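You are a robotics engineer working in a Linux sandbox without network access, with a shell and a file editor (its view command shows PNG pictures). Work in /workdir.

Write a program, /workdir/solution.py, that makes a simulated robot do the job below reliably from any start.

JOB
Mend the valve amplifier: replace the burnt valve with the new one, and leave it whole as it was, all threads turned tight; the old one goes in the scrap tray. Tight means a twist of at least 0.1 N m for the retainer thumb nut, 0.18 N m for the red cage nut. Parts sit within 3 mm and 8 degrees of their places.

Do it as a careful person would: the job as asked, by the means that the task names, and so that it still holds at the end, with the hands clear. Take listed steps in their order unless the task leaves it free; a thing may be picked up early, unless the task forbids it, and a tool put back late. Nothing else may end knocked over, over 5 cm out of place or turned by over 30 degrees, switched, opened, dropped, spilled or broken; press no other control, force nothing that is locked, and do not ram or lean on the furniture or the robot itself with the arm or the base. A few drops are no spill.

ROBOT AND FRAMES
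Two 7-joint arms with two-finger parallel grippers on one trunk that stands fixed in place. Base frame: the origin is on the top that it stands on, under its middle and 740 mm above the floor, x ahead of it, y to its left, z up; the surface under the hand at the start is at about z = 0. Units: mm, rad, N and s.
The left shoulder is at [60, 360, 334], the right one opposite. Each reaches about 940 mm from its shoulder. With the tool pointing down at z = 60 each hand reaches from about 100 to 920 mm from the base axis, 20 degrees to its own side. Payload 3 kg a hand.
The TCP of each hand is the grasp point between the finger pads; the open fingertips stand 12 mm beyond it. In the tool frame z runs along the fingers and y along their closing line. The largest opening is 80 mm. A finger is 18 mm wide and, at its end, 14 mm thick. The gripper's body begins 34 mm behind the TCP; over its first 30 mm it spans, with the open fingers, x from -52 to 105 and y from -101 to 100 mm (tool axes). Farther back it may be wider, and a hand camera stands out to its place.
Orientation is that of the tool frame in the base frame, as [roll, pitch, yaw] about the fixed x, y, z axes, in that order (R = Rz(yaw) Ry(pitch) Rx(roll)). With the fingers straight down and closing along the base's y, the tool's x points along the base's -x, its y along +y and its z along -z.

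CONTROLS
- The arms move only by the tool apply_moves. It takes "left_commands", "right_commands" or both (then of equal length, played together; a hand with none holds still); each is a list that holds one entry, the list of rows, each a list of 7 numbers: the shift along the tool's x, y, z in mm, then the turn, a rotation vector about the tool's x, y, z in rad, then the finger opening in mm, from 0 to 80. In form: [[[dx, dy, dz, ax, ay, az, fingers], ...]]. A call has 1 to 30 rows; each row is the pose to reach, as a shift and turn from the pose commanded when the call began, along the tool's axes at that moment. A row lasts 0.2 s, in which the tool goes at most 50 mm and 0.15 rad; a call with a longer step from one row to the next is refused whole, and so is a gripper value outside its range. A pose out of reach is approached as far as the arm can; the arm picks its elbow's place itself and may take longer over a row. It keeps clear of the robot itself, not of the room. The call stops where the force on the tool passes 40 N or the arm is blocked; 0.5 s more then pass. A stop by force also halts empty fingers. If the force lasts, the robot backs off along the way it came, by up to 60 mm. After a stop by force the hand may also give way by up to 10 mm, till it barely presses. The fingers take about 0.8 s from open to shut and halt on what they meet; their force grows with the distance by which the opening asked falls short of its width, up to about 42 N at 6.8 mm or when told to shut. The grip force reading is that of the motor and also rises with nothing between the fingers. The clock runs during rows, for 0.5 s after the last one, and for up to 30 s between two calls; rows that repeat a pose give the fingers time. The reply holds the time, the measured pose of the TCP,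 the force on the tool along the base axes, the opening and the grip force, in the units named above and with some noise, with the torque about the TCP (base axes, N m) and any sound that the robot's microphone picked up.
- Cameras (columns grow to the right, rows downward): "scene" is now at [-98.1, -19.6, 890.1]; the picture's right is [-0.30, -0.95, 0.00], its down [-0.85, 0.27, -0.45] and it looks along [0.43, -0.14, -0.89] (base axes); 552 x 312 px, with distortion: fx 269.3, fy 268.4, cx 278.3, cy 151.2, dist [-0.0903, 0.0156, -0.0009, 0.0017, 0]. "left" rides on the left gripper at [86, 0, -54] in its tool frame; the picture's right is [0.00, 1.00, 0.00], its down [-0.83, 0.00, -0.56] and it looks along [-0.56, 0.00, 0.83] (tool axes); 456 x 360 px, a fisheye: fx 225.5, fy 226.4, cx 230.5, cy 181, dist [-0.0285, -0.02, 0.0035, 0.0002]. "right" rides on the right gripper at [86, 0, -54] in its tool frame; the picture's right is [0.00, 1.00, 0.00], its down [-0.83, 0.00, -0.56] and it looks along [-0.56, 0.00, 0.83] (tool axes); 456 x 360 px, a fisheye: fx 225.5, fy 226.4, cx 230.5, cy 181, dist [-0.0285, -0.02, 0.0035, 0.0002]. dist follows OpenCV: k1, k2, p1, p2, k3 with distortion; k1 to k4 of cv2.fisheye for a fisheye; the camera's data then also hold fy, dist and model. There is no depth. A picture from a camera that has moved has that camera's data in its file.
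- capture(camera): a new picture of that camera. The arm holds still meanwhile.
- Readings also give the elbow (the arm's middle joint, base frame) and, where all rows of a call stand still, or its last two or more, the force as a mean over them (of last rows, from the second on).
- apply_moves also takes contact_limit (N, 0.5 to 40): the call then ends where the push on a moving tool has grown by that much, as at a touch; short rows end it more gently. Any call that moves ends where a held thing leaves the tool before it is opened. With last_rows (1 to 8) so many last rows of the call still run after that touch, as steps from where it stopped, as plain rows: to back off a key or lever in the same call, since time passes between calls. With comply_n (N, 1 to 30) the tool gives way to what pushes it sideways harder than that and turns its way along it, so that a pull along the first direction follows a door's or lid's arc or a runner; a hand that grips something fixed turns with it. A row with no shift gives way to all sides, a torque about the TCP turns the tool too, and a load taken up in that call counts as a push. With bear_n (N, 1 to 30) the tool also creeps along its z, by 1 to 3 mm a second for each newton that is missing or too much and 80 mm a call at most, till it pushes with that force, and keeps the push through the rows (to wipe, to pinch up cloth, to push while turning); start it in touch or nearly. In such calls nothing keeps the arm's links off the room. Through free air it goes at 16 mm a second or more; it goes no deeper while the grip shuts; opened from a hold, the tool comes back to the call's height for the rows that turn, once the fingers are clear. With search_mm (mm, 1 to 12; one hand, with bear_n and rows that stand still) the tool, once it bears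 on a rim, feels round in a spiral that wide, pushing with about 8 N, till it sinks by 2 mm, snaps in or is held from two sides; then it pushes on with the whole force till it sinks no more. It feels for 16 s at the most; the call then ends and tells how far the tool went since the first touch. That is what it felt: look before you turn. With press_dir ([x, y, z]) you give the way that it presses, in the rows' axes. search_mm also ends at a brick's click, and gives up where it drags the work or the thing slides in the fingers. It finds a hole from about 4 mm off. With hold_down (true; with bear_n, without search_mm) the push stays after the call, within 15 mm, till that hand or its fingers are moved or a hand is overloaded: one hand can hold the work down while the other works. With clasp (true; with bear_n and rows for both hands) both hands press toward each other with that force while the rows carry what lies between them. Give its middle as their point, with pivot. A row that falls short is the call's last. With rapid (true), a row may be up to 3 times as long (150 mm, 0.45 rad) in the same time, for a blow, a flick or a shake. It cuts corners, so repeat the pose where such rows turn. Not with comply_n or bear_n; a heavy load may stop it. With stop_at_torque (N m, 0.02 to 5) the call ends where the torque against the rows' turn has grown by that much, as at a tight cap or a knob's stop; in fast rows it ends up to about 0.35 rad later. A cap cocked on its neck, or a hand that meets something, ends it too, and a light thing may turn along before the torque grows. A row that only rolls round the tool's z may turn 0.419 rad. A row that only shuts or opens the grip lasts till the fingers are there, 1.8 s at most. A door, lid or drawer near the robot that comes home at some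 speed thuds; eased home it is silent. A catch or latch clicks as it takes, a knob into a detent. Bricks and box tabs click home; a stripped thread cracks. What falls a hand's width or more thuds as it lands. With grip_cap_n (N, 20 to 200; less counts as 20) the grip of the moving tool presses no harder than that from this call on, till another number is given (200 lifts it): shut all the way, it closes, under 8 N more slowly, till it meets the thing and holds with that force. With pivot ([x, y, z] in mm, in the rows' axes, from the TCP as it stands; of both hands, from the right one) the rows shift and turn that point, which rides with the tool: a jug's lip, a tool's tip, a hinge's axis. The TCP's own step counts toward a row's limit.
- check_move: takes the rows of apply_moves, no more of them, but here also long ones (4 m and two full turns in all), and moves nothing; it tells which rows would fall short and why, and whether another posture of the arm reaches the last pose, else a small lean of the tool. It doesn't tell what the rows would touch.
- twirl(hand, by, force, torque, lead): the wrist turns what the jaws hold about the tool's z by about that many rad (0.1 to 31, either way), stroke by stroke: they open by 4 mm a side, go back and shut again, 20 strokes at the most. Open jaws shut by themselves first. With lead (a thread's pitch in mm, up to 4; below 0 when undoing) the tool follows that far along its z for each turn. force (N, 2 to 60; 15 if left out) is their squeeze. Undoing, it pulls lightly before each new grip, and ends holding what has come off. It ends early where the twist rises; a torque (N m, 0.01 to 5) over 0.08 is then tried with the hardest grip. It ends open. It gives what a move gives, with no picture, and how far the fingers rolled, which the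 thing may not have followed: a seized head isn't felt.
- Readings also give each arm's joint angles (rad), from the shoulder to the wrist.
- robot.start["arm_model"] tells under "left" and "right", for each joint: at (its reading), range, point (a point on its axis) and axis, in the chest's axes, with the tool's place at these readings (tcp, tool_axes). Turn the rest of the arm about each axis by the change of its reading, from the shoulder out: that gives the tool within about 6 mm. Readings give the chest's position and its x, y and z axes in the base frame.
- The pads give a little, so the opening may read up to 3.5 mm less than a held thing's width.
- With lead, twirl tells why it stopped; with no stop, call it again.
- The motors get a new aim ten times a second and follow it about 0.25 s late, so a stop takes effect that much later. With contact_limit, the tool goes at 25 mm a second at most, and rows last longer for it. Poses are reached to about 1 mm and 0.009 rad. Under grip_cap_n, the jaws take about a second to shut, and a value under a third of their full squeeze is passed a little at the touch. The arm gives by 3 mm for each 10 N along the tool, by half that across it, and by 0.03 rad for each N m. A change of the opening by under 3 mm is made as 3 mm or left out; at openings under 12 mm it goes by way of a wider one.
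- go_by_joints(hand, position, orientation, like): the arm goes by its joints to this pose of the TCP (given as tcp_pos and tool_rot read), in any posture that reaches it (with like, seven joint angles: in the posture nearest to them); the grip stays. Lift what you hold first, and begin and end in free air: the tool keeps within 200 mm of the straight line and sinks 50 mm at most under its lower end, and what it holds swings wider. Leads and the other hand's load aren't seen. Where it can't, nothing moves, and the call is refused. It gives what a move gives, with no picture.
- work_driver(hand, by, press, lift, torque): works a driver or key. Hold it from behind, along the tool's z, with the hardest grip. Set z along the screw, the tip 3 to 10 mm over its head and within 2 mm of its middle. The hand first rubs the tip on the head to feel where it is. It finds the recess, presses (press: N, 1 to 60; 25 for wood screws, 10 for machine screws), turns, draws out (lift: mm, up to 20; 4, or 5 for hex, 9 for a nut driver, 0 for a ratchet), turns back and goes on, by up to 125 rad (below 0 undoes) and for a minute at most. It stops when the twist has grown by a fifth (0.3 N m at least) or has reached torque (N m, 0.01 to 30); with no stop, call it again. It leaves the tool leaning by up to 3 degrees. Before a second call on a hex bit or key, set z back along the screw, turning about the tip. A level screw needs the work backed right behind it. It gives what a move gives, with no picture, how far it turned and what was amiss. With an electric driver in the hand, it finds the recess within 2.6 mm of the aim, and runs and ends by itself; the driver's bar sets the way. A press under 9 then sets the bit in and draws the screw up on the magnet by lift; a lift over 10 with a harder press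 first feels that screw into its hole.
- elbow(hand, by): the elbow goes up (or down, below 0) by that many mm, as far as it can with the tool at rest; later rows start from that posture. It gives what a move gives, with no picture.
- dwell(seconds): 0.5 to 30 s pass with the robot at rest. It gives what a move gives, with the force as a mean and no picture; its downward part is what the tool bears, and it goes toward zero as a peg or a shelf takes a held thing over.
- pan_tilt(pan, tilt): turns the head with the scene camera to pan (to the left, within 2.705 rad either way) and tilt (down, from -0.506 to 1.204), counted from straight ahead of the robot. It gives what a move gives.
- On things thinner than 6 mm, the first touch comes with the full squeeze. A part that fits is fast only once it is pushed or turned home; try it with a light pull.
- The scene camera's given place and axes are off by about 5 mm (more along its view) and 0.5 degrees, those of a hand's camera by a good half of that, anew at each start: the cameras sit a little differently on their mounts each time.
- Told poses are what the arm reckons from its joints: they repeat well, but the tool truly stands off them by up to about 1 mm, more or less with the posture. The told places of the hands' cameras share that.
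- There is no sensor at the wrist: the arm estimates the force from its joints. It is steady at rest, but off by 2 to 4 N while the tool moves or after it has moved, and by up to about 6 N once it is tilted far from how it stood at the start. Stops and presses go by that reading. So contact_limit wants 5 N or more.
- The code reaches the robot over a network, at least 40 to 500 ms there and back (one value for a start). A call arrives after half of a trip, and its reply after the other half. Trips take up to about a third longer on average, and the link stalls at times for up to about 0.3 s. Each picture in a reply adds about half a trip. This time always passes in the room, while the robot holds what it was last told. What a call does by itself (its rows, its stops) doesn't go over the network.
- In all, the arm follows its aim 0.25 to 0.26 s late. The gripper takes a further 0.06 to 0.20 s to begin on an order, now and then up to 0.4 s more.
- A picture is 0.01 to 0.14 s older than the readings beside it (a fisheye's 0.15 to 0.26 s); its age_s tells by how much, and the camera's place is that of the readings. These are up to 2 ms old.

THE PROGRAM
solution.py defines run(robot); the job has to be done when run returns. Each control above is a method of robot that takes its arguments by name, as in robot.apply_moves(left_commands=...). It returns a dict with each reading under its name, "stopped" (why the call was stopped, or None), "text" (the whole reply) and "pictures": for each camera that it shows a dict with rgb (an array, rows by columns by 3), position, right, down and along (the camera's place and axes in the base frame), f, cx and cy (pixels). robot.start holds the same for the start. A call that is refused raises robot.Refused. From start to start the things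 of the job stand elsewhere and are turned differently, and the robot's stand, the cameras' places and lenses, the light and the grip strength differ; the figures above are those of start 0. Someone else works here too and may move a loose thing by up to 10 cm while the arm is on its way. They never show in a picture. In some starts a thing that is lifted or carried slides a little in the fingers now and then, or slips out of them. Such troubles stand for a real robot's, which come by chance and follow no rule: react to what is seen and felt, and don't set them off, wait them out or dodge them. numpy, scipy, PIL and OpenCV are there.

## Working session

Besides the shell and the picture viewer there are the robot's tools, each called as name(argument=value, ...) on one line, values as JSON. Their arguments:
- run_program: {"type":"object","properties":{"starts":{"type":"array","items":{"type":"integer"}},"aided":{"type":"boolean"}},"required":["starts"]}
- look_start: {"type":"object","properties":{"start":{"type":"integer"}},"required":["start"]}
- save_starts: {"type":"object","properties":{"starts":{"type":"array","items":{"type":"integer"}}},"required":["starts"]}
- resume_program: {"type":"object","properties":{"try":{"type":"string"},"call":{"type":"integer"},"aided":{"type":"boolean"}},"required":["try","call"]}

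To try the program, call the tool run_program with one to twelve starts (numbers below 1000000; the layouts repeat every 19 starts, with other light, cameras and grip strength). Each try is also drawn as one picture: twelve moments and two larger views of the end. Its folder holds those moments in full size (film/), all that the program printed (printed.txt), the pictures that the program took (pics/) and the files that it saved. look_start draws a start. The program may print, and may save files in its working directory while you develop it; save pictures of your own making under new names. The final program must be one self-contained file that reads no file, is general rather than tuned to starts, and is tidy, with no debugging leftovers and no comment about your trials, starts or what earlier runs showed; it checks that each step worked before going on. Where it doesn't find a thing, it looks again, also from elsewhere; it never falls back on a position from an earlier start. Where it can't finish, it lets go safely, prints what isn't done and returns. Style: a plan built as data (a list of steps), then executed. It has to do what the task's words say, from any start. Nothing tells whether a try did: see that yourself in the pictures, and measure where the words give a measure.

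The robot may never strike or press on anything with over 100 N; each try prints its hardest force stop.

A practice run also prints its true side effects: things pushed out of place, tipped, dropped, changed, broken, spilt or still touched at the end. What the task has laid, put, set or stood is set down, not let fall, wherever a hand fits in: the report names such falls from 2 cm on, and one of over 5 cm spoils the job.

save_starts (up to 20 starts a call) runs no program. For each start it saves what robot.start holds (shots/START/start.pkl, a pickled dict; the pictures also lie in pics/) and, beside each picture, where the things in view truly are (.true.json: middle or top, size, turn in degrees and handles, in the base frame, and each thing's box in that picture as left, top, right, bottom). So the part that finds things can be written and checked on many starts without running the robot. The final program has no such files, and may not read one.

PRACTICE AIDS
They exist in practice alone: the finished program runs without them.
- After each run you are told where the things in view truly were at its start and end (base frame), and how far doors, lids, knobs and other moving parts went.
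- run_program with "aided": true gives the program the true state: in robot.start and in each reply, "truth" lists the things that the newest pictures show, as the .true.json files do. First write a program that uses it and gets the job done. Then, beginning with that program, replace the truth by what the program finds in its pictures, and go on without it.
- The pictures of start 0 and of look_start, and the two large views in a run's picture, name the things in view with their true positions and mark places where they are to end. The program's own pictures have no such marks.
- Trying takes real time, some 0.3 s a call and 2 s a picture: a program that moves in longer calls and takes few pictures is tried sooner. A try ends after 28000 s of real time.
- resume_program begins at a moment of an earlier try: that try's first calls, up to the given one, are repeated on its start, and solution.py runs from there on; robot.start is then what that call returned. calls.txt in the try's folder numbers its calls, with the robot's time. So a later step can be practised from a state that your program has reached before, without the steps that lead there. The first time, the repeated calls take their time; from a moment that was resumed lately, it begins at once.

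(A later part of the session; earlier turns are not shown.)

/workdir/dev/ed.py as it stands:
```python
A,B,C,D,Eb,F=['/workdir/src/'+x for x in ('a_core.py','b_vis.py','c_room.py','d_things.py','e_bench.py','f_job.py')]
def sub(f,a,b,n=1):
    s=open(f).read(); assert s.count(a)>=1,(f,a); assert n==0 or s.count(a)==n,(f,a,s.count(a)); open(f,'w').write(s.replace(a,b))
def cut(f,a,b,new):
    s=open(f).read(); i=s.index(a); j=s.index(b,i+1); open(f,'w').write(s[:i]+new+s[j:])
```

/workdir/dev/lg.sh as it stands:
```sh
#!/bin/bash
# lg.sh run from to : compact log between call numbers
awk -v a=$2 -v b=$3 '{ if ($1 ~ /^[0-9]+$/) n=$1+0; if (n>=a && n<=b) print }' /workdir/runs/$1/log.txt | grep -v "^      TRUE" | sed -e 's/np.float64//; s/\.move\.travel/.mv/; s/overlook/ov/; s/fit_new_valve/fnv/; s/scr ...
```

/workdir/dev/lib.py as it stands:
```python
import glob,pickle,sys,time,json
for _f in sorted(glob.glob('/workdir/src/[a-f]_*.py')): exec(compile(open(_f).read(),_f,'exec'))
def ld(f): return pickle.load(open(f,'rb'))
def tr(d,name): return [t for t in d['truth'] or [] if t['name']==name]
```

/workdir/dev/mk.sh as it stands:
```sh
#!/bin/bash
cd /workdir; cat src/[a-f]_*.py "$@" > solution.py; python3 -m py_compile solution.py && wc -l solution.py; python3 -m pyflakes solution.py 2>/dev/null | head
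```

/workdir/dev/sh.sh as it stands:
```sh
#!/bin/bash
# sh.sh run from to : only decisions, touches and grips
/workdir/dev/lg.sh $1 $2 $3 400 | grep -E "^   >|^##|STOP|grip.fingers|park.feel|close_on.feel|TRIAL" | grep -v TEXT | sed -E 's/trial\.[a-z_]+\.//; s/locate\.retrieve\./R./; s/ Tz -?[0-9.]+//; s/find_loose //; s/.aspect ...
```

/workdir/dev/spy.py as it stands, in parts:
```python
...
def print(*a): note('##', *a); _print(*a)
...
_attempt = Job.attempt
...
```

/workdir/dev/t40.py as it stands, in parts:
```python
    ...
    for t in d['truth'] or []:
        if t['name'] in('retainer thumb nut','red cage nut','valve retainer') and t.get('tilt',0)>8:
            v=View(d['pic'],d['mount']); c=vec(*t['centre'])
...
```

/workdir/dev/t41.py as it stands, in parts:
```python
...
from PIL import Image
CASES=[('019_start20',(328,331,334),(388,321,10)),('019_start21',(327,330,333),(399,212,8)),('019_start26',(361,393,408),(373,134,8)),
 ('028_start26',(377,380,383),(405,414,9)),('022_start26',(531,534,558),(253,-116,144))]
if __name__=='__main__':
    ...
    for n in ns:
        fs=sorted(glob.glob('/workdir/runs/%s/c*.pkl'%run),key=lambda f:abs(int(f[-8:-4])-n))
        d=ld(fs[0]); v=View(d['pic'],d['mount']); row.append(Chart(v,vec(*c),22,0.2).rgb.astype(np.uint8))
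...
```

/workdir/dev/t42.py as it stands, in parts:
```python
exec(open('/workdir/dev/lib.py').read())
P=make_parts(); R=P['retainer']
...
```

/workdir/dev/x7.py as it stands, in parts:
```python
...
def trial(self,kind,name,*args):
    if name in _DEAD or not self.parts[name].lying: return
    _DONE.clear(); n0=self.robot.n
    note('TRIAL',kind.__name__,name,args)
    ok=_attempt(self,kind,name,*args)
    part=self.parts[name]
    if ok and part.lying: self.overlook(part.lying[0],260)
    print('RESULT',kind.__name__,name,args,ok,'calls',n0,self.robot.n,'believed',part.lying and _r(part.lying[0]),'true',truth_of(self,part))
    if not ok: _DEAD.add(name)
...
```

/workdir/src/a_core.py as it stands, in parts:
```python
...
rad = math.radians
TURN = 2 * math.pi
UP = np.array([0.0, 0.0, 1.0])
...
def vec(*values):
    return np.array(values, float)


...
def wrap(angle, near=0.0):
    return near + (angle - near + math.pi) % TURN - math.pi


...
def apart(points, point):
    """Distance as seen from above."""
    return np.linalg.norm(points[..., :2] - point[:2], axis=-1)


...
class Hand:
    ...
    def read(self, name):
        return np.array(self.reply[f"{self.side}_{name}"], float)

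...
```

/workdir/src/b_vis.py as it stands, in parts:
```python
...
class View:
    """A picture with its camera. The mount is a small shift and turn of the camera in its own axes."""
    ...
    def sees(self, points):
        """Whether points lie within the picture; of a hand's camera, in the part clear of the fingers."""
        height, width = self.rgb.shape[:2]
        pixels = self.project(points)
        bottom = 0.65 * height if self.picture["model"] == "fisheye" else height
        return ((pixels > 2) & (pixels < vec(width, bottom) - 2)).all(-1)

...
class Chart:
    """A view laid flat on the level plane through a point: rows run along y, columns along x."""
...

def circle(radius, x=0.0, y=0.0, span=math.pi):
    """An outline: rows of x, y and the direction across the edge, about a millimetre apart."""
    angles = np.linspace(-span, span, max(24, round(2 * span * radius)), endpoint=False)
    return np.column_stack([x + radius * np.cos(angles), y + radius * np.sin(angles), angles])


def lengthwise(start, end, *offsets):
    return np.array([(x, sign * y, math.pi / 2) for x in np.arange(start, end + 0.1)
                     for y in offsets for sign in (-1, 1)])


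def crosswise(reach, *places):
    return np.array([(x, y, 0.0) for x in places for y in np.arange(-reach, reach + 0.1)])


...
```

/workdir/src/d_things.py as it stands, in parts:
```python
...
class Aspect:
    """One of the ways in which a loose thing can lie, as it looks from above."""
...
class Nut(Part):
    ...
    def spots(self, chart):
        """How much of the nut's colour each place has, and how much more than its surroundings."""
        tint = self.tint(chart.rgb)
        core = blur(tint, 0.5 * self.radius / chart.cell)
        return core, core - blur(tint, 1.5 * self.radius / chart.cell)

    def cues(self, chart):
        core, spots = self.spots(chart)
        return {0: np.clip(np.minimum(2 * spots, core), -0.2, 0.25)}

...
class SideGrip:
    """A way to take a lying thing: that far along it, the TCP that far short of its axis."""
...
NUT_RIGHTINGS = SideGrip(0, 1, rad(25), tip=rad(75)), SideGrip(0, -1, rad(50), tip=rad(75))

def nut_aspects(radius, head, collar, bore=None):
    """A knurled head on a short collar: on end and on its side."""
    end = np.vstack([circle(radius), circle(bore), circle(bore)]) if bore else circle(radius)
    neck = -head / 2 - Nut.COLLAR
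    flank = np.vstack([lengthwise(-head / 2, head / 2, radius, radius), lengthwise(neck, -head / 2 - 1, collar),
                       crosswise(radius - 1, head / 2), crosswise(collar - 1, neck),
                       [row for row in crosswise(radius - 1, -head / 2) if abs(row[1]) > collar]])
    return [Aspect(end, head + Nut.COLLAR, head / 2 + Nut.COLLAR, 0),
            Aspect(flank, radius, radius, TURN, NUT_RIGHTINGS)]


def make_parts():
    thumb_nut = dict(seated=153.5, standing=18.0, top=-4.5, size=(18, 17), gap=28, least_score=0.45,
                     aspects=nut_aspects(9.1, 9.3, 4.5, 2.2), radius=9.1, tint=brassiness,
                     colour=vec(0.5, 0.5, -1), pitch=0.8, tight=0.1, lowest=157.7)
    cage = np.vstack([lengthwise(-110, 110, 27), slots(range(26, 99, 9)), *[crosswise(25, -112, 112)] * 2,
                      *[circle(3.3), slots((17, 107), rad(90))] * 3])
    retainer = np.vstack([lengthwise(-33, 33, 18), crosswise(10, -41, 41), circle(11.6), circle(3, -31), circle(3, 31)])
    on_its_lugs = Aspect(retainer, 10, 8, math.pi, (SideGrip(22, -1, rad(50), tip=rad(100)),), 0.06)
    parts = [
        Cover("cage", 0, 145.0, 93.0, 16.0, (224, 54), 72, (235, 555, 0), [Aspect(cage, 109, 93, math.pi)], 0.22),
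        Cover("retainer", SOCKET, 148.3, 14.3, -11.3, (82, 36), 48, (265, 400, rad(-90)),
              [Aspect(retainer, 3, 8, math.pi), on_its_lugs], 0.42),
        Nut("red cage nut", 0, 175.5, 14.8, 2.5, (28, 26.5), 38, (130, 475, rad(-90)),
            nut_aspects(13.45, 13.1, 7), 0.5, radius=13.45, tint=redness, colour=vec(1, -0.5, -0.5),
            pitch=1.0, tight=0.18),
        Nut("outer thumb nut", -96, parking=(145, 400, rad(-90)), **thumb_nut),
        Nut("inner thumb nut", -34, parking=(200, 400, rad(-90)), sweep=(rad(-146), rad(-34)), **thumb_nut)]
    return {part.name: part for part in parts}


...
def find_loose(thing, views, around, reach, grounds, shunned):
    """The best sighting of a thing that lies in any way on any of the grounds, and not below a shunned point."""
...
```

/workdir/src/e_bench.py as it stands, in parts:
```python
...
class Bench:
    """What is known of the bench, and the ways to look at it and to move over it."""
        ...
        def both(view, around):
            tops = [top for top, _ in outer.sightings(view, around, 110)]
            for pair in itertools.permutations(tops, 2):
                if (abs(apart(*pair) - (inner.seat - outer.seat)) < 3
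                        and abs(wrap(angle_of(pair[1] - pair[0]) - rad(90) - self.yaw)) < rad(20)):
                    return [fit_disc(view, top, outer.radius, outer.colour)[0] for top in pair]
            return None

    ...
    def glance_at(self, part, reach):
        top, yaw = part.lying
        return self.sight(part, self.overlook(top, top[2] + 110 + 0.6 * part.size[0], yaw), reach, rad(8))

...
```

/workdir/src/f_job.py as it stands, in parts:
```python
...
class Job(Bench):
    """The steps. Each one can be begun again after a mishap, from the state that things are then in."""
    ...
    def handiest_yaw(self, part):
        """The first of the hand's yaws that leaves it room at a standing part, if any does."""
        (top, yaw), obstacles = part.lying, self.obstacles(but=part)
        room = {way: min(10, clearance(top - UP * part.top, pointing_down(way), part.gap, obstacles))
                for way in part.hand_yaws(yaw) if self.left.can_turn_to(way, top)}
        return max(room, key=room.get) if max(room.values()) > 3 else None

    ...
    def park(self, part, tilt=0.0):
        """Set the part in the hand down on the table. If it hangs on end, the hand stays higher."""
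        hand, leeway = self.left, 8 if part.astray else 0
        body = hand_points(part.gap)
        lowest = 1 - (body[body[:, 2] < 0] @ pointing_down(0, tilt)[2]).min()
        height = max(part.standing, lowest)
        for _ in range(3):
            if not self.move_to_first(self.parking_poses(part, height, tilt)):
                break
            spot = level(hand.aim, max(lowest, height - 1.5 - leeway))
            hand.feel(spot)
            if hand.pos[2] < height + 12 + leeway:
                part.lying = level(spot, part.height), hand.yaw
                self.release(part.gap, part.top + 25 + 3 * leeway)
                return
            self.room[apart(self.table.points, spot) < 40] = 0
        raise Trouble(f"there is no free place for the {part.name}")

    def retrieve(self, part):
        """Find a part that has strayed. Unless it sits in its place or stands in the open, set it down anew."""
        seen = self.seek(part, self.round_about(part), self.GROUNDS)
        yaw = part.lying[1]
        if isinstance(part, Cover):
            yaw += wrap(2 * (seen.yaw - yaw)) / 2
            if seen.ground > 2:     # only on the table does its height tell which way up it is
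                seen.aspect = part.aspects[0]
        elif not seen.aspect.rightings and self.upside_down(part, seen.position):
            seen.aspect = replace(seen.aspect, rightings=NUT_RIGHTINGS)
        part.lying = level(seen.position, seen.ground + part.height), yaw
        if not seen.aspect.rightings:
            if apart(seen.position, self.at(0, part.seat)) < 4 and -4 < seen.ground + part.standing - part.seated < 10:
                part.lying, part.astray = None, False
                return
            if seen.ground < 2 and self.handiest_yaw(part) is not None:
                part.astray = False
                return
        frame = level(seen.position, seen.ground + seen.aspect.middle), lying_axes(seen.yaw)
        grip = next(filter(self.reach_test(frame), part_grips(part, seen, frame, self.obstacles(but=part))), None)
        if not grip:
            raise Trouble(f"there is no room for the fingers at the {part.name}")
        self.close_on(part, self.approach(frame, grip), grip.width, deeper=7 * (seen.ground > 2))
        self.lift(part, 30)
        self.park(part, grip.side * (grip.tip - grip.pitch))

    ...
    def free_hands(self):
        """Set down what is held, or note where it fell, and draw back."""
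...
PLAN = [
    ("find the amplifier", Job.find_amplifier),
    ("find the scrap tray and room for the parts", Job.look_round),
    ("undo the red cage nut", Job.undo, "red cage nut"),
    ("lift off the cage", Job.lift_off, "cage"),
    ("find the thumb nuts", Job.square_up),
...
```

```bash
cd /workdir; dev/sh.sh 029_start26 224 305; dev/sh.sh 029_start26 306 760 130 | head -100
```

```text
## RESULT again inner () False calls 1 223 believed [414.3 334.7 13.5] true [([411.0 343.0 25.0] 90 -179) ([395.0 366.0 8.0] 43 149)]
TRIAL again outer ()
   > ('outer' 40 (0.33) [397.5 371.0 9.1] 23 a1 g0.0)
   > ('outer' 4 (0.51) [395.9 365.4 9.1] 293 a1 g0.0)
   > approach (0 -1 0 0 (5.1) 0)
238 t1508 R.close_on.feel L [395.7 365.0 14.1] yaw -67 F [-0.2 -0.4 0.2] w 27.9 0.0 CL8  
239 t1509 R.close_on.grip.fingers L [395.6 365.0 14.1] yaw -67 F [0.1 -0.5 1.4] w 16.2 39.6 cap200  
243 t1518 R.park.feel L [385.0 271.3 14.2] yaw -90 F [-0.9 -0.2 2.1] w 16.2 38.9 CL8 STOP row 14 touch
   > ('outer' 40 (1.0) [385.1 277.9 13.5] 8 a0 g0.0)
   > ('outer' 4 (0.99) [385.1 277.8 13.5] 1 a0 g0.0)
   > sightings ('outer' [])
   > sightings ('outer' [[384.1 278.1 13.5]])
   > shows_collar False
   > sightings ('outer' [[385.3 277.4 13.5]])
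## RESULT again outer () True calls 224 266 believed [385.3 277.4 13.5] true [([411.0 343.0 25.0] 90 -179) ([384.0 278.0 7.0] 0 113)]
TRIAL again retainer ()
   > ('retainer' 40 (0.45) [521.9 419.5 3.0] 92 a0 g0.0)
   > ('retainer' 4 (0.44) [522.3 419.2 3.0] 93 a0 g0.0)
   > approach (0 -1 -12 0 (8.1) 0)
282 t1573 R.close_on.feel L [523.0 418.6 15.5] yaw 93 tilt 12 F [0.2 -1.0 0.6] w 48.0 0.1 CL8  
283 t1574 R.close_on.grip.fingers L [522.7 418.5 15.5] yaw 92 tilt 12 F [-0.8 0.3 0.3] w 35.1 38.7 cap200  
287 t1586 R.park.feel L [519.9 346.3 15.4] yaw -0 tilt 12 F [-2.0 -1.6 1.0] w 35.1 39.2 CL8 STOP row 11 touch
   > ('retainer' 40 (0.57) [521.9 346.2 3.0] 0 a0 g0.0)
   > ('retainer' 4 (0.57) [521.8 345.4 3.0] 0 a0 g0.0)
   > sightings ('retainer' [([521.8 346.3 3.0] -0.0)])
## RESULT again retainer () True calls 267 305 believed [521.8 346.3 3.0] true [([521.0 346.0 5.0] 0 180)]
TRIAL again red ()
   > ('red' 40 (0.05) [283.1 266.4 13.4] -2 a1 g0.0)
   > ('red' 4 (0.08) [283.6 266.7 13.4] -3 a1 g0.0)
   > ('red' 160 (0.74) [404.7 344.6 17.3] 1 a0 g0.0)
   > ('red' 40 (0.59) [410.6 345.6 17.3] 4 a0 g0.0)
   > ('red' 4 (0.45) [410.8 345.2 17.3] 2 a0 g0.0)
   > ('red' 160 (0.67) [396.9 342.6 39.8] -33 a0 g22.5)
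   > ('red' 40 (0.58) [408.8 346.2 31.8] 5 a0 g14.5)
   > ('red' 4 (0.39) [408.1 348.0 31.8] 1 a0 g14.5)
   > ('red' 160 (0.6) [402.2 324.2 47.3] 2 a0 g30.0)
   > ('red' 40 (0.42) [409.3 344.7 39.3] 0 a0 g22.0)
   > ('red' 4 (0.28) [408.3 344.8 39.3] 8 a0 g22.0)
   > ('red' 160 (0.61) [398.5 317.7 62.3] -46 a0 g45.0)
   > ('red' 40 (0.34) [408.4 342.7 54.3] 3 a0 g37.0)
   > ('red' 4 (0.19) [406.9 341.8 54.3] -10 a0 g37.0)
   > ('red' 160 (0.64) [411.6 347.4 24.8] 15 a0 g7.5)
   > ('red' 40 (0.65) [410.9 345.9 17.3] 1 a0 g0.0)
   > ('red' 4 (0.51) [410.8 346.1 17.3] 1 a0 g0.0)
   > sightings ('red' [])
   > sightings ('red' [])
   > sightings ('red' [])
   > sightings ('red' [])
   > ('red' 40 (0.68) [411.0 346.0 17.3] 10 a0 g0.0)
   > ('red' 4 (0.49) [410.9 345.8 17.3] 1 a0 g0.0)
   > ('red' 160 (0.6) [410.1 346.3 32.3] 5 a0 g15.0)
   > ('red' 40 (0.64) [410.2 346.1 24.3] 4 a0 g7.0)
   > ('red' 4 (0.45) [410.2 346.2 26.3] 4 a0 g9.0)
   > ('red' 160 (0.37) [516.6 345.6 17.3] -5 a0 g0.0)
   > ('red' 40 (0.36) [545.9 342.2 17.3] 0 a0 g0.0)
   > ('red' 4 (0.23) [546.4 347.9 13.4] 269 a1 g0.0)
   > ('red' 160 (0.62) [412.8 355.6 17.3] 0 a0 g0.0)
   > ('red' 40 (0.65) [410.6 345.8 17.3] 10 a0 g0.0)
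   > ('red' 4 (0.49) [411.0 345.2 17.3] 1 a0 g0.0)
   > ('red' 160 (0.44) [413.1 363.7 47.3] -3 a0 g30.0)
   > ('red' 40 (0.63) [410.8 350.5 39.3] 7 a0 g22.0)
   > ('red' 4 (0.44) [410.8 350.8 39.3] 5 a0 g22.0)
   > ('red' 160 (0.63) [402.0 323.5 47.3] 1 a0 g30.0)
   > ('red' 40 (0.44) [409.0 343.2 39.3] 2 a0 g22.0)
   > ('red' 4 (0.27) [407.0 347.0 39.3] 3 a0 g22.0)
   > ('red' 160 (0.63) [398.8 316.6 62.3] -35 a0 g45.0)
   > ('red' 40 (0.34) [407.6 336.3 54.3] -2 a0 g37.0)
   > ('red' 4 (0.2) [404.9 335.5 54.3] -2 a0 g37.0)
   > ('red' 160 (0.52) [255.0 -103.6 129.8] 3 a0 g112.5)
   > ('red' 40 (0.53) [254.9 -103.6 127.8] 0 a0 g110.5)
   > ('red' 4 (0.42) [254.5 -103.6 131.8] 0 a0 g114.5)
   > ('red' 160 (0.52) [355.5 -247.7 17.3] 2 a0 g0.0)
   > ('red' 40 (0.43) [354.2 -246.3 17.3] 4 a0 g0.0)
   > ('red' 4 (0.15) [356.7 -245.1 17.3] 1 a0 g0.0)
   > ('red' 160 (0.51) [255.1 1.2 107.3] 2 a0 g90.0)
   > ('red' 40 (0.56) [255.1 40.7 99.3] 3 a0 g82.0)
   > ('red' 4 (0.33) [254.9 40.0 101.3] 1 a0 g84.0)
   > ('red' 160 (0.5) [255.4 39.5 107.3] 0 a0 g90.0)
   > ('red' 40 (0.51) [255.6 38.6 99.3] 5 a0 g82.0)
   > ('red' 4 (0.38) [254.9 39.9 99.3] 1 a0 g82.0)
   > ('red' 160 (0.53) [355.2 -245.0 17.3] -3 a0 g0.0)
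   > ('red' 40 (0.48) [354.2 -246.0 17.3] 4 a0 g0.0)
   > ('red' 4 (0.16) [355.1 -247.8 17.3] 2 a0 g0.0)
   > ('red' 160 (0.5) [401.9 -253.0 17.3] 3 a0 g0.0)
   > ('red' 40 (0.38) [411.4 -254.5 17.3] 5 a0 g0.0)
   > ('red' 4 (0.32) [405.9 -252.4 13.4] 165 a1 g0.0)
## Mishap: the red is not found.
   > ('red' 40 (0.66) [411.1 345.5 17.3] 6 a0 g0.0)
   > ('red' 4 (0.5) [410.8 345.9 17.3] 2 a0 g0.0)
   > sightings ('red' [])
   > sightings ('red' [])
   > sightings ('red' [])
   > sightings ('red' [])
   > ('red' 40 (0.65) [410.9 345.6 17.3] 6 a0 g0.0)
   > ('red' 4 (0.49) [410.6 345.8 17.3] 1 a0 g0.0)
   > ('red' 160 (0.65) [410.9 346.0 17.3] 2 a0 g0.0)
   > ('red' 40 (0.65) [411.1 345.3 17.3] 5 a0 g0.0)
   > ('red' 4 (0.49) [410.9 345.8 17.3] 1 a0 g0.0)
   > ('red' 160 (0.42) [410.2 347.2 47.3] 10 a0 g30.0)
   > ('red' 40 (0.53) [410.4 347.3 41.3] 15 a0 g24.0)
   > ('red' 4 (0.36) [411.3 347.9 41.3] 3 a0 g24.0)
   > ('red' 160 (0.66) [411.7 347.2 24.8] 15 a0 g7.5)
   > ('red' 40 (0.65) [410.9 345.4 17.3] 2 a0 g0.0)
   > ('red' 4 (0.53) [410.8 345.8 17.3] 3 a0 g0.0)
   > sightings ('red' [])
   > sightings ('red' [])
   > sightings ('red' [[410.5 345.2 17.3]])
   > shows_collar False
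   > sightings ('red' [])
   > ('red' 40 (0.65) [411.0 345.6 17.3] 5 a0 g0.0)
   > ('red' 4 (0.48) [410.7 345.6 17.3] 1 a0 g0.0)
   > ('red' 160 (0.61) [410.8 345.9 17.3] 3 a0 g0.0)
   > ('red' 40 (0.66) [411.0 345.6 17.3] 10 a0 g0.0)
   > ('red' 4 (0.51) [410.8 345.6 17.3] 1 a0 g0.0)
   > sightings ('red' [])
   > sightings ('red' [])
   > sightings ('red' [[410.8 345.7 17.3]])
   > shows_collar False
   > sightings ('red' [])
   > ('red' 40 (0.66) [410.9 345.6 17.3] 5 a0 g0.0)
   > ('red' 4 (0.51) [410.7 345.6 17.3] 2 a0 g0.0)
   > sightings ('red' [])
   > sightings ('red' [])
   > sightings ('red' [[410.0 346.1 17.3]])
   > shows_collar False
```

```bash
cd /workdir; dev/sh.sh 029_start26 760 1020 170 | tail -42; R=runs/029_start26; ls $R/c*.pkl | head -30 | tr '\n' ' ' | sed 's/runs\/029_start26\///g'
```

```text
   > ('red' 160 (0.61) [410.5 346.1 17.3] 4 a0 g0.0)
   > ('red' 40 (0.67) [410.7 345.8 17.3] 3 a0 g0.0)
   > ('red' 4 (0.5) [410.8 345.3 17.3] 3 a0 g0.0)
   > ('red' 160 (0.44) [409.2 349.5 47.3] 2 a0 g30.0)
   > ('red' 40 (0.53) [409.6 346.7 39.3] 1 a0 g22.0)
   > ('red' 4 (0.35) [408.5 345.3 39.3] 15 a0 g22.0)
   > ('red' 160 (0.65) [411.3 347.5 24.8] 12 a0 g7.5)
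   > ('red' 40 (0.66) [410.8 345.7 17.3] 3 a0 g0.0)
   > ('red' 4 (0.49) [410.6 345.8 17.3] 0 a0 g0.0)
   > ('red' 160 (0.45) [411.6 362.9 39.8] 5 a0 g22.5)
   > ('red' 40 (0.61) [410.3 347.1 31.8] 5 a0 g14.5)
   > ('red' 4 (0.42) [410.1 349.2 31.8] 1 a0 g14.5)
   > ('red' 160 (0.69) [496.9 44.4 84.8] 1 a0 g67.5)
   > ('red' 40 (0.5) [507.3 37.8 73.0] -5 a1 g59.5)
   > ('red' 4 (0.37) [506.8 35.8 73.0] 354 a1 g59.5)
   > ('red' 160 (0.61) [400.3 322.8 54.8] 12 a0 g37.5)
   > ('red' 40 (0.5) [408.6 343.2 46.8] 0 a0 g29.5)
   > ('red' 4 (0.29) [409.3 343.8 46.8] -3 a0 g29.5)
   > ('red' 160 (0.59) [254.7 -103.5 129.8] 2 a0 g112.5)
   > ('red' 40 (0.63) [254.6 -103.4 129.8] 1 a0 g112.5)
   > ('red' 4 (0.55) [254.4 -103.4 131.8] 2 a0 g114.5)
   > sightings ('red' [])
   > sightings ('red' [])
   > sightings ('red' [])
   > approach (0 -1 0 0 (3.5) 90)
978 t2950 R.close_on.feel L [254.5 -103.9 128.5] yaw -87 F [0.3 -0.8 1.2] w 38.1 0.1 CL8  
979 t2952 R.close_on.feel L [254.6 -103.8 122.3] yaw -87 F [-0.5 -1.9 -0.5] w 38.1 0.0 CL6  
980 t2953 R.close_on.grip.fingers L [254.0 -103.8 122.5] yaw -87 F [-2.5 -1.3 0.0] w 28.2 39.5 cap200  
984 t2963 R.park.move_to_first L [384.2 407.1 64.8] yaw 90 F [-0.4 -1.6 1.7] w 28.2 38.9  STOP row 9 the force on the tool passed its limit at 40 N (the readings are from
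## Mishap: stopped in row 9 the force on the tool passed its limit at 40 N (the readings are from after the stop)
986 t2966 park.move_to_first L [386.6 409.2 60.7] yaw 90 F [-0.5 -1.6 -0.1] w 27.9 39.4  STOP row 8 the force on the tool passed its limit at 42 N (the readings are from 
## Mishap while freeing the hands: stopped in row 8 the force on the tool passed its limit at 42 N (the readings are from after the stop)
989 t2971 park.feel L [385.7 407.5 44.9] yaw 90 tilt 1 F [-0.7 -0.4 0.4] w 27.9 39.4 CL8 STOP row 2 touch
992 t2978 park.feel L [430.1 406.7 18.8] yaw 90 F [-1.0 -0.5 1.7] w 26.7 39.2 CL8 STOP row 12 touch
   > ('red' 40 (0.41) [407.2 359.2 13.4] 99 a1 g0.0)
   > ('red' 4 (0.53) [407.1 359.0 13.4] 275 a1 g0.0)
   > approach (0 -1 12 0 (2.7) 0)
1011 t3004 R.close_on.feel L [408.4 352.6 43.9] yaw -85 tilt 12 F [-0.5 -1.9 1.3] w 37.8 0.0 CL8 STOP row 4 touch
1012 t3005 R.close_on L [407.5 352.6 44.0] yaw -85 tilt 12 F [-0.6 -0.8 1.9] w 37.8 0.1 CL6 STOP row 2 touch
## Mishap: the fingers meet something on their way to the red.
## RESULT again red () False calls 306 1014 believed [407.1 359.0 17.3] true [([404.0 345.0 11.0] 32 146)]
## The amplifier is mended.
c0004.pkl c0007.pkl c0010.pkl c0013.pkl c0030.pkl c0033.pkl c0036.pkl c0039.pkl c0042.pkl c0045.pkl c0048.pkl c0051.pkl c0063.pkl c0066.pkl c0069.pkl c0072.pkl c0075.pkl c0078.pkl c0081.pkl c0084.pkl c0087.pkl c0090.pkl c0093.pkl c0096.pkl c0099.pkl c0102.pkl c0105.pkl c0108.pkl c0111.pkl c0114.pkl 
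```

```bash
cd /workdir; cat > /tmp/e.py <<'EOF'
exec(open('/workdir/dev/ed.py').read())
cut(B,'''def circle(''','''def lengthwise(''','''def circle(radius, x=0.0, span=math.pi, facing=0.0, squash=1.0):
    """An outline: rows of x, y and the direction across the edge, about a millimetre apart."""
    angles = facing + np.linspace(-span, span, max(24, round(2 * span * radius)), endpoint=False)
    cos, sin = np.cos(angles), np.sin(angles)
    return np.column_stack([x + radius * squash * cos, radius * sin, np.arctan2(squash * sin, cos)])


''')
cut(D,'''def nut_aspects(''','''def make_parts(''','''def nut_aspects(radius, head, collar, bore=None):
    """A knurled head on a short collar: on end, on its side, and leaning on the rims of both."""
    rings, neck = (radius, bore, bore) if bore else (radius,), -head / 2 - Nut.COLLAR
    flank = np.vstack([lengthwise(-head / 2, head / 2, radius, radius), lengthwise(neck, -head / 2 - 1, collar),
                       crosswise(radius - 1, head / 2), crosswise(collar - 1, neck),
                       [row for row in crosswise(radius - 1, -head / 2) if abs(row[1]) > collar]])
    lean = math.atan2(Nut.COLLAR, radius - collar)
    sin, cos = math.sin(lean), math.cos(lean)
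    slanted = np.vstack([circle(radius, -head / 2 * sin, math.pi / 2, math.pi, cos),
                         *(circle(ring, head / 2 * sin, squash=cos) for ring in rings)])
    straightenings = [SideGrip(0, side, rad(pitch), tip=lean) for side, pitch in ((1, 0), (1, 20), (-1, 20), (-1, 38))]
    return [Aspect(np.vstack([circle(ring) for ring in rings]), head / 2 - neck, -neck, 0),
            Aspect(flank, radius, radius, TURN, NUT_RIGHTINGS),
            Aspect(slanted, collar * sin + (head / 2 - neck) * cos, collar * sin - neck * cos, TURN, straightenings)]


''')
EOF
python3 /tmp/e.py; grep -n "circle(" src/* | cut -c1-170
cat > dev/t43.py <<'EOF'
exec(open('/workdir/dev/lib.py').read())
import os
P=make_parts()
def cases():
    if os.path.exists('/tmp/nutcases.pkl'): return ld('/tmp/nutcases.pkl')
    out=[]; cnt={}
    for run in sorted(glob.glob('/workdir/runs/0[23][0-9]_*')):
        fs=sorted(glob.glob(run+'/c*.pkl')); ds=[ld(f) for f in fs]; i=0
        while i<len(ds)-2:
            if all('examine' in d['where'] for d in ds[i:i+3]):
                vs=[View(d['pic'],d['mount']) for d in ds[i:i+3]]
                for t in ds[i+2]['truth'] or []:
                    if t['name'] in('retainer thumb nut','red cage nut'):
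                        c=vec(*t['centre']); k=(run,tuple(c),t['tilt'])
                        if apart(vs[2].eye,c)<30 and vs[2].eye[2]-c[2]<215 and cnt.get(k,0)<3:
                            cnt[k]=cnt.get(k,0)+1; out.append((fs[i:i+3],t))
                i+=3
            else: i+=1
    for run,ns,c,tilt in [('019_start20',(328,331,334),(388,321,10),90),('019_start21',(327,330,333),(399,212,8),90),('028_start26',(377,380,383),(405,414,9),90)]:
        out.append(([sorted(glob.glob('/workdir/runs/%s/c*.pkl'%run),key=lambda f:abs(int(f[-8:-4])-n))[0] for n in ns],dict(name='retainer thumb nut',centre=c,tilt=tilt,yaw=0)))
    out.append((['/workdir/runs/028_start26/c%04d.pkl'%n for n in (303,306,309)],dict(name='red cage nut',centre=(244,306,9),tilt=180,yaw=0)))
    pickle.dump(out,open('/tmp/nutcases.pkl','wb')); return out
for fs,t in cases():
    vs=[View(d['pic'],d['mount']) for d in map(ld,fs)]; c=vec(*t['centre']); nut=P['red cage nut' if 'red' in t['name'] else 'outer thumb nut']
    g=[0] if c[2]<12 else c[2]-8+np.arange(-4,5,2)
    r=[find_loose(replace(nut,aspects=[a]),vs,c,4,g,np.zeros((0,3))) for a in nut.aspects]
    b=max(r,key=lambda s:s.score); ch=Chart(vs[2],b.position,30,0.5)
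    print(fs[2][14:-4],t['name'][:3],'z',c[2],'tilt',t['tilt'],'|',' '.join('%.2f'%s.score for s in r),'best',[s is b for s in r].index(True),'yaw',round(math.degrees(wrap(b.yaw))),'off',np.round(b.position-c,1)[:2],'core %.2f'%nut.spots(ch)[0][60,60])
EOF
rm -f /tmp/nutcases.pkl; python3 dev/t43.py
```

```text
src/b_vis.py:96:def circle(radius, x=0.0, span=math.pi, facing=0.0, squash=1.0):
src/d_things.py:135:        patch = placed(circle(0.8), 0, 0, 0)[0]
src/d_things.py:151:                                 crosswise(14, -30, -4, 28), circle(14.5, 28, span=1.5)]), height, height, TURN)]
src/d_things.py:277:    slanted = np.vstack([circle(radius, -head / 2 * sin, math.pi / 2, math.pi, cos),
src/d_things.py:278:                         *(circle(ring, head / 2 * sin, squash=cos) for ring in rings)])
src/d_things.py:280:    return [Aspect(np.vstack([circle(ring) for ring in rings]), head / 2 - neck, -neck, 0),
src/d_things.py:290:                      *[circle(3.3), slots((17, 107), rad(90))] * 3])
src/d_things.py:291:    retainer = np.vstack([lengthwise(-33, 33, 18), crosswise(10, -41, 41), circle(11.6), circle(3, -31), circle(3, 31)])
src/d_things.py:363:            cv2.circle(taken, (int(x), int(y)), math.ceil(7 / chart.cell), 1, -1)
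020_start32/c0608 ret z 7.0 tilt 0 | 0.96 0.53 0.75 best 0 yaw 1 off [0.9 0.7] core 0.25
022_start23/c0697 ret z 7.0 tilt 0 | 0.91 0.49 0.71 best 0 yaw 1 off [-0.2  1.4] core 0.19
022_start26/c0493 ret z 7.0 tilt 180 | 0.90 0.49 0.73 best 0 yaw 2 off [ 1.  -0.2] core 0.18
022_start28/c0245 ret z 7.0 tilt 0 | 0.99 0.54 0.76 best 0 yaw 2 off [ 0.9 -0.3] core 0.19
022_start28/c0557 ret z 7.0 tilt 0 | 1.01 0.54 0.77 best 0 yaw 1 off [ 1.  -1.1] core 0.18
022_start28/c0580 ret z 7.0 tilt 0 | 1.03 0.56 0.77 best 0 yaw 2 off [ 1.6 -0.5] core 0.21
028_start26/c0026 ret z 7.0 tilt 0 | 0.98 0.53 0.76 best 0 yaw 3 off [0.9 0.1] core 0.21
028_start26/c0048 red z 9.0 tilt 0 | 0.91 0.56 0.72 best 0 yaw 0 off [-0.4 -0.5] core 0.47
028_start26/c0076 red z 9.0 tilt 0 | 0.90 0.57 0.74 best 0 yaw 3 off [0. 0.] core 0.47
028_start26/c0112 red z 9.0 tilt 0 | 0.90 0.56 0.72 best 0 yaw 1 off [ 0.4 -0.4] core 0.47
028_start26/c0182 ret z 7.0 tilt 180 | 0.89 0.49 0.71 best 0 yaw 5 off [ 0.4 -0.1] core 0.19
028_start26/c0196 ret z 7.0 tilt 180 | 0.90 0.48 0.70 best 0 yaw -4 off [0.4 0.1] core 0.19
029_start26/c0010 ret z 7.0 tilt 180 | 0.90 0.50 0.72 best 0 yaw 1 off [ 1.2 -0.3] core 0.20
029_start26/c0036 ret z 25.0 tilt 90 | 0.55 0.68 0.56 best 1 yaw 90 off [0.1 1.5] core 0.24
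029_start26/c0036 red z 9.0 tilt 0 | 0.45 0.33 0.43 best 0 yaw 0 off [ 0.2 -0.4] core -0.09
029_start26/c0051 ret z 25.0 tilt 90 | 0.50 0.65 0.53 best 1 yaw 90 off [-0.1  1.3] core 0.22
029_start26/c0051 ret z 8.0 tilt 43 | 0.50 0.44 0.68 best 2 yaw -59 off [ 1.7 -1.9] core 0.08
029_start26/c0051 red z 9.0 tilt 0 | 0.58 0.51 0.52 best 0 yaw 0 off [ 0.2 -0.2] core 0.00
029_start26/c0069 ret z 25.0 tilt 90 | 0.55 0.66 0.56 best 1 yaw 91 off [0.2 1.2] core 0.23
029_start26/c0069 red z 9.0 tilt 0 | 0.48 0.37 0.46 best 0 yaw 2 off [ 0.4 -0.6] core -0.07
029_start26/c0084 ret z 25.0 tilt 90 | 0.50 0.71 0.54 best 1 yaw 90 off [-0.1  1. ] core 0.23
029_start26/c0084 ret z 8.0 tilt 43 | 0.47 0.43 0.67 best 2 yaw -59 off [ 1.7 -1.8] core 0.06
029_start26/c0084 red z 9.0 tilt 0 | 0.56 0.50 0.48 best 0 yaw 0 off [ 0.2 -0.3] core -0.01
029_start26/c0099 ret z 25.0 tilt 90 | 0.50 0.70 0.54 best 1 yaw 90 off [-0.3  0.9] core 0.23
029_start26/c0099 ret z 8.0 tilt 43 | 0.50 0.45 0.68 best 2 yaw -60 off [ 1.6 -2. ] core 0.08
029_start26/c0099 red z 9.0 tilt 0 | 0.57 0.50 0.50 best 0 yaw 1 off [ 0.3 -0.7] core -0.01
029_start26/c0180 ret z 25.0 tilt 90 | 0.53 0.80 0.58 best 1 yaw 90 off [0.7 1.8] core 0.25
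029_start26/c0196 ret z 25.0 tilt 90 | 0.52 0.76 0.56 best 1 yaw 92 off [0.2 1.6] core 0.25
029_start26/c0212 ret z 25.0 tilt 90 | 0.53 0.74 0.55 best 1 yaw 91 off [0.2 1.6] core 0.24
029_start26/c0254 ret z 7.0 tilt 0 | 0.99 0.54 0.78 best 0 yaw 2 off [ 1.1 -0.2] core 0.21
029_start26/c0333 ret z 25.0 tilt 90 | 0.56 0.71 0.55 best 1 yaw 91 off [0.7 1.7] core 0.24
029_start26/c0333 red z 9.0 tilt 0 | 0.46 0.31 0.48 best 2 yaw -59 off [ 0.2 -0.5] core -0.08
029_start26/c0342 ret z 25.0 tilt 90 | 0.60 0.72 0.55 best 1 yaw 92 off [0.3 2. ] core 0.24
029_start26/c0342 red z 9.0 tilt 0 | 0.45 0.33 0.46 best 2 yaw -81 off [-0.5  5.2] core 0.06
029_start26/c0360 ret z 25.0 tilt 90 | 0.61 0.69 0.58 best 1 yaw 91 off [0.4 2. ] core 0.23
029_start26/c0360 red z 9.0 tilt 0 | 0.45 0.29 0.38 best 0 yaw 1 off [ 0.6 -0.6] core -0.10
019_start20/c0334 ret z 10.0 tilt 90 | 0.34 0.40 0.34 best 1 yaw -104 off [-0.  -1.1] core -0.16
019_start21/c0333 ret z 8.0 tilt 90 | 0.30 0.40 0.35 best 1 yaw 0 off [3.7 0.7] core 0.05
028_start26/c0383 ret z 9.0 tilt 90 | 0.49 0.68 0.54 best 1 yaw 5 off [-0.1 -0. ] core 0.21
028_start26/c0309 red z 9.0 tilt 180 | 0.98 0.61 0.72 best 0 yaw 2 off [-0.4  0.3] core 0.44
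```

```bash
cd /workdir; cat > dev/t44.py <<'EOF'
exec(open('/workdir/dev/lib.py').read())
P=make_parts(); nut=P['red cage nut']
for run in sorted(glob.glob('/workdir/runs/01[78]_*')+glob.glob('/workdir/runs/02[024]_*')):
    out=[]
    for f in sorted(glob.glob(run+'/c*.pkl')):
        d=ld(f)
        for t in tr(d,'red cage nut'):
            c=vec(*t['centre'])+UP*8; v=View(d['pic'],d['mount'])
            if v.sees(c) and apart(v.eye,c)<110 and v.eye[2]-c[2]<260:
                ch=Chart(v,c,30,0.6); out.append(nut.spots(ch)[0][44:57,44:57].max())
    if out: print(run[14:],'%.2f/%.2f'%(min(out),np.median(out)),end='; ')
EOF
python3 dev/t44.py
```

```text
017_start20 0.28/0.41; 017_start21 0.22/0.30; 017_start23 0.28/0.39; 017_start25 0.31/0.40; 017_start26 0.28/0.38; 017_start27 0.30/0.43; 017_start28 0.20/0.41; 017_start29 0.27/0.44; 017_start30 0.30/0.41; 017_start31 0.18/0.43; 017_start34 0.27/0.44; 017_start37 0.26/0.35; 018_start20 0.27/0.42; 018_start21 0.23/0.38; 018_start22 0.38/0.42; 018_start23 0.28/0.39; 018_start24 0.29/0.42; 018_start25 0.30/0.40; 018_start26 0.33/0.40; 018_start27 0.30/0.42; 018_start30 0.34/0.42; 018_start32 0.41/0.48; 018_start34 0.36/0.46; 018_start37 0.27/0.38; 020_start21 0.13/0.40; 020_start23 0.18/0.40; 020_start25 0.17/0.40; 020_start27 0.30/0.44; 020_start28 0.30/0.40; 020_start30 0.24/0.42; 020_start32 0.23/0.50; 020_start37 0.27/0.38; 022_start23 0.15/0.40; 022_start26 0.33/0.39; 022_start27 0.19/0.44; 022_start28 0.20/0.39; 022_start31 0.17/0.41; 022_start32 0.21/0.48; 022_start34 0.27/0.45; 022_start37 0.27/0.38; 024_start23 0.16/0.40; 024_start26 0.18/0.39; 024_start28 0.20/0.39; 024_start34 0.26/0.45; 024_start37 0.27/0.38; 
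```

```bash
cd /workdir; cat > /tmp/e.py <<'EOF'
exec(open('/workdir/dev/ed.py').read())
sub(D,'''np.clip(np.minimum(2 * spots, core), -0.2, 0.25)}''','''np.clip(np.minimum(2 * spots, core), 0, 0.25) + np.clip(4 * (core - 0.06), -0.25, 0)}''')
sub(F,'''height + 12 + leeway:''','''height + 12:''')
sub(F,'''            if seen.ground < 2 and self.handiest_yaw(part) is not None:
''','''            if seen.ground < 2 and self.handiest_yaw(part) is not None and self.glance_at(part, 8):
''')
s=open('/workdir/dev/x7.py').read()
s=s.replace("    ok=_attempt(self,kind,name,*args)\n","""    _LIMIT[0]=n0+230
    try: ok=_attempt(self,kind,name,*args)
    except Enough:
        ok=False; _LIMIT[0]=1e9; self.free_hands()
    _LIMIT[0]=1e9
""")
s+='''class Enough(Exception): pass
_LIMIT=[1e9]; _view=Bench.view
def _limited(self):
    if self.robot.n>_LIMIT[0]: raise Enough()
    return _view(self)
Bench.view=_limited
'''
open('/workdir/dev/x7.py','w').write(s)
EOF
python3 /tmp/e.py
cat > dev/x7a.py <<'EOF'
PLAN[:]=[('resume',resume,'/workdir/runs/024_start26/s0257.pkl'),
 ('t',trial,tip_drop,'inner thumb nut',50,90),
 ('t',trial,tip_drop,'outer thumb nut',35,120),
 ('t',trial,tip_drop,'retainer',50,90),
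 ('t',trial,tip_drop,'red cage nut',50,90),
 ('end',Job.draw_back)]
EOF
dev/mk.sh dev/spy.py dev/x7.py dev/x7a.py
```

```text
1970 solution.py
```

resume_program(try="024_start26", call=257, aided=true)

```text
start 26: the program ran to its end; ended at 1041 s after 325 calls; force stops 0; side effects: none; picture: runs/030_start26/film.png
truly, at the start (base frame, mm): valve cage middle [254.0, -38.0, 107.0], turned -90.0 degrees; new valve middle [414.0, -234.0, 15.0], turned 7.0 degrees; red cage nut middle [254.0, -38.0, 170.0], turned -90.0 degrees; scrap top [232.0, 230.0, 4.0], turned -91.0 degrees; leaflet middle [561.0, 2.0, 133.0], turned -93.0 degrees; red bar magnet middle [371.0, -383.0, 13.0], turned -90.0 degrees; blue bar magnet middle [371.0, -487.0, 13.0], turned -90.0 degrees; brass base plate middle [298.0, -435.0, 31.0], turned -90.0 degrees; valve holding block middle [353.0, -245.0, 11.0], turned -99.0 degrees; cover board middle [281.0, -435.0, 8.0], turned -90.0 degrees; valve amplifier middle [299.0, -40.0, 87.0], turned -90.0 degrees
truly, at the end (base frame, mm): valve retainer middle [557.0, 417.0, 5.0], turned -74.0 degrees; valve cage middle [488.0, 502.0, 55.0], turned 0.0 degrees; new valve middle [414.0, -234.0, 15.0], turned 7.0 degrees; retainer thumb nut middle [441.0, 444.0, 8.0], turned -178.0 degrees; retainer thumb nut middle [397.0, 358.0, 7.0], turned 158.0 degrees; red cage nut middle [384.0, 423.0, 9.0], turned -127.0 degrees; burnt valve middle [254.0, -103.0, 96.0], turned -90.0 degrees; scrap top [232.0, 230.0, 4.0], turned -91.0 degrees; scrap tray middle [232.0, 230.0, 15.0], turned -91.0 degrees; blue bar magnet middle [371.0, -487.0, 13.0], turned -90.0 degrees; control plate middle [246.0, 635.0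, 16.0], turned 0.0 degrees; leaflet middle [570.0, -660.0, 133.0], turned -90.0 degrees; brass base plate middle [298.0, -435.0, 31.0], turned -90.0 degrees; pickup cover middle [198.0, -435.0, 25.0], turned -90.0 degrees; cover board middle [281.0, -435.0, 8.0], turned -90.0 degrees; red bar magnet middle [371.0, -383.0, 13.0], turned -90.0 degrees
truly, parts that move: valve amplifier volume knob turns from 0 (shut) to 300 (open) degrees: 0 at the start, 0 to 0 on the way, 0 at the end; valve amplifier tone knob turns from 0 (shut) to 300 (open) degrees: 0 at the start, 0 to 0 on the way, 0 at the end
Mishap: TEST drop.
Mishap: there is no room for the fingers at the inner thumb nut.
Mishap: there is no room for the fingers at the inner thumb nut.
Mishap: there is no room for the fingers at the inner thumb nut.
RESULT tip_drop inner thumb nut (50, 90) False calls 1 79 believed [442.0, 445.8, 13.5] true [([441.0, 444.0, 8.0], 90, -178)]
Mishap: TEST drop.
RESULT tip_drop outer thumb nut (35, 120) True calls 80 118 believed [399.1, 357.3, 13.5] true [([397.0, 358.0, 7.0], 0, 158)]
Mishap: TEST drop.
Mishap: there is no room for the fingers at the retainer.
Mishap: there is no room for the fingers at the retainer.
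Mishap: there is no room for the fingers at the retainer.
RESULT tip_drop retainer (50, 90) False calls 119 196 believed [557.1, 416.2, 3.0] true [([557.0, 417.0, 5.0], 180, -74)]
Mishap: the left arm falls short.
Mishap: the left arm falls short.
Mishap: the left arm falls short.
Mishap: the left arm falls short.
RESULT tip_drop red cage nut (50, 90) False calls 197 323 believed [384.6, 422.4, 17.3] true [([384.0, 423.0, 9.0], 0, -127)]
The amplifier is mended.
```

```bash
cd /workdir; dev/sh.sh 030_start26 1 60 170; dev/sh.sh 030_start26 119 170 170;  dev/lg.sh 030_start26 197 236 220 | tail -22; grep -c CHECK runs/030_start26/log.txt
```

```text
TRIAL tip_drop inner (50 90)
   > sightings ('inner' [[454.7 345.9 13.5]])
   > sightings ('inner' [[454.7 345.5 13.5]])
12 t534 take.close_on.feel L [454.7 346.0 18.5] yaw -90 F [-0.3 -0.3 -0.6] w 28.2 0.0 CL8  
13 t536 take.close_on.grip.fingers L [454.5 346.0 18.4] yaw -90 F [0.2 -0.4 -0.5] w 17.1 38.4 cap200  
## Mishap: TEST drop.
   > ('inner' 40 (0.83) [454.8 389.4 13.0] 99 a2 g0.0)
   > ('inner' 4 (0.86) [454.4 392.3 13.5] 2 a0 g0.0)
   > sightings ('inner' [[452.4 389.8 13.5]])
   > shows_collar True
   > approach (0 1 25 0 (8.7) 100)
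38 t577 R.close_on.feel L [454.6 392.4 17.1] yaw 82 tilt 25 F [-1.1 -0.5 1.0] w 27.9 0.0 CL8  
39 t578 R.close_on.grip.fingers L [454.5 392.3 17.1] yaw 82 tilt 25 F [-1.0 -0.7 1.3] w 16.5 39.3 cap200  
44 t593 R.park.feel L [439.8 436.9 16.3] yaw -90 tilt 50 F [-1.6 -0.4 3.8] w 16.5 39.2 CL8  
   > ('inner' 40 (0.72) [442.4 445.4 9.1] 92 a1 g0.0)
   > ('inner' 4 (0.77) [442.0 446.2 9.1] 92 a1 g0.0)
## Mishap: there is no room for the fingers at the inner.
## RESULT tip_drop outer (35 120) True calls 80 118 believed [399.1 357.3 13.5] true [([397.0 358.0 7.0] 0 158)]
TRIAL tip_drop retainer (50 90)
   > sightings ('retainer' [([520.5 345.6 3.0] -90.0)])
   > sightings ('retainer' [([519.9 346.7 3.0] -90.1)])
129 t704 take.close_on.feel L [520.6 345.3 14.2] yaw -90 F [1.0 -0.6 0.8] w 48.0 0.2 CL8  
130 t706 take.close_on.grip.fingers L [520.8 345.6 14.3] yaw -90 F [1.2 -0.6 1.3] w 35.1 38.5 cap200  
## Mishap: TEST drop.
   > ('retainer' 40 (0.26) [566.6 389.3 3.0] 105 a0 g0.0)
   > ('retainer' 4 (0.27) [565.2 395.2 3.0] 104 a0 g0.0)
   > ('retainer' 160 (0.81) [557.7 416.1 10.5] 106 a0 g7.5)
   > ('retainer' 40 (0.75) [557.6 415.7 3.0] 106 a0 g0.0)
   > ('retainer' 4 (0.79) [557.1 415.9 10.0] 106 a1 g0.0)
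## Mishap: there is no room for the fingers at the retainer.
213 trial.tip_drop.locate.retrieve.upside_down.ov._limited PIC left [339.0 633.0 258.0]
   > sightings ('red cage nut' [[382.5 438.1 17.3]])
   > shows_collar False
216 t885 trial.tip_drop.locate.retrieve.outer.approach.move L [383.5 441.4 138.5] yaw 69 tilt 22 F [-0.5 -0.1 2.2] Tz -0.22 w 38.1 0.2   
217 t888 trial.tip_drop.locate.retrieve.outer.approach.move L [382.9 425.0 44.5] yaw 89 tilt 25 F [0.3 0.3 2.2] Tz 0.08 w 38.1 0.0   
   > approach (0 1 25 0 (6.8) 90)
218 t890 trial.tip_drop.locate.retrieve.close_on.settle L [383.1 424.5 43.7] yaw 89 tilt 25 F [-0.9 -0.9 1.6] Tz -0.11 w 38.1 0.0   
219 t892 trial.tip_drop.locate.retrieve.close_on.settle L [382.9 424.5 44.4] yaw 89 tilt 25 F [-0.3 -1.0 1.8] Tz -0.08 w 38.1 0.0   
220 t893 trial.tip_drop.locate.retrieve.close_on.settle L [382.8 423.6 44.4] yaw 89 tilt 25 F [0.4 -0.3 1.9] Tz -0.06 w 38.1 0.0   
221 t896 trial.tip_drop.locate.retrieve.close_on.feel L [382.9 436.5 16.7] yaw 89 tilt 25 F [0.3 -0.1 2.6] Tz -0.02 w 38.1 0.0 CL8  
222 t897 trial.tip_drop.locate.retrieve.close_on.grip.fingers L [382.8 436.2 16.9] yaw 89 tilt 25 F [0.0 -0.2 2.6] Tz -0.06 w 26.7 38.3 cap200  
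223 t899 trial.tip_drop.locate.retrieve.lift L [382.5 436.6 47.2] yaw 89 tilt 25 F [0.4 0.1 1.6] Tz -0.16 w 26.7 38.7   
225 t903 trial.tip_drop.locate.retrieve.park.move_to_first L [384.6 422.0 39.7] yaw 90 tilt 25 F [0.7 -0.5 1.9] Tz -0.05 w 26.7 39.3   
226 t906 trial.tip_drop.locate.retrieve.park.feel L [384.4 421.6 17.0] yaw 90 tilt 25 F [-0.3 -0.9 3.2] Tz -0.14 w 26.7 39.5 CL8 STOP row 11 touch
      TEXT left joints allow a turn about the tool's z of: [6.283 -1.222] | stopped in row 11 touch
227 t907 trial.tip_drop.locate.retrieve.park.release.fingers L [384.4 421.7 17.0] yaw 90 tilt 25 F [0.0 -0.8 2.4] Tz -0.13 w 37.8 0.0   
228 t909 trial.tip_drop.locate.retrieve.park.release.back_off L [384.6 400.1 63.3] yaw 90 tilt 25 F [-0.7 -1.0 1.0] Tz -0.22 w 37.8 0.0   
230 t914 trial.tip_drop.locate.retrieve.seek.examine.views_round.ov.move_to_first L [392.6 384.5 83.5] yaw -52 tilt 16 F [-0.4 0.7 1.4] Tz -0.09 w 37.8 0.1   
231 t916 trial.tip_drop.locate.retrieve.seek.examine.views_round.ov.move_to_first L [389.9 381.9 85.9] yaw -74 tilt 15 F [-0.1 -0.7 1.2] Tz -0.08 w 37.8 0.1   
232 trial.tip_drop.locate.retrieve.seek.examine.views_round.ov._limited PIC left [371.0 448.0 161.0]
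234 t919 trial.tip_drop.locate.retrieve.seek.examine.views_round.ov.move_to_first L [378.7 325.9 85.8] yaw -84 tilt 15 F [-0.4 0.8 0.8] Tz -0.14 w 37.8 0.1   
235 trial.tip_drop.locate.retrieve.seek.examine.views_round.ov._limited PIC left [372.0 394.0 161.0]
20
```

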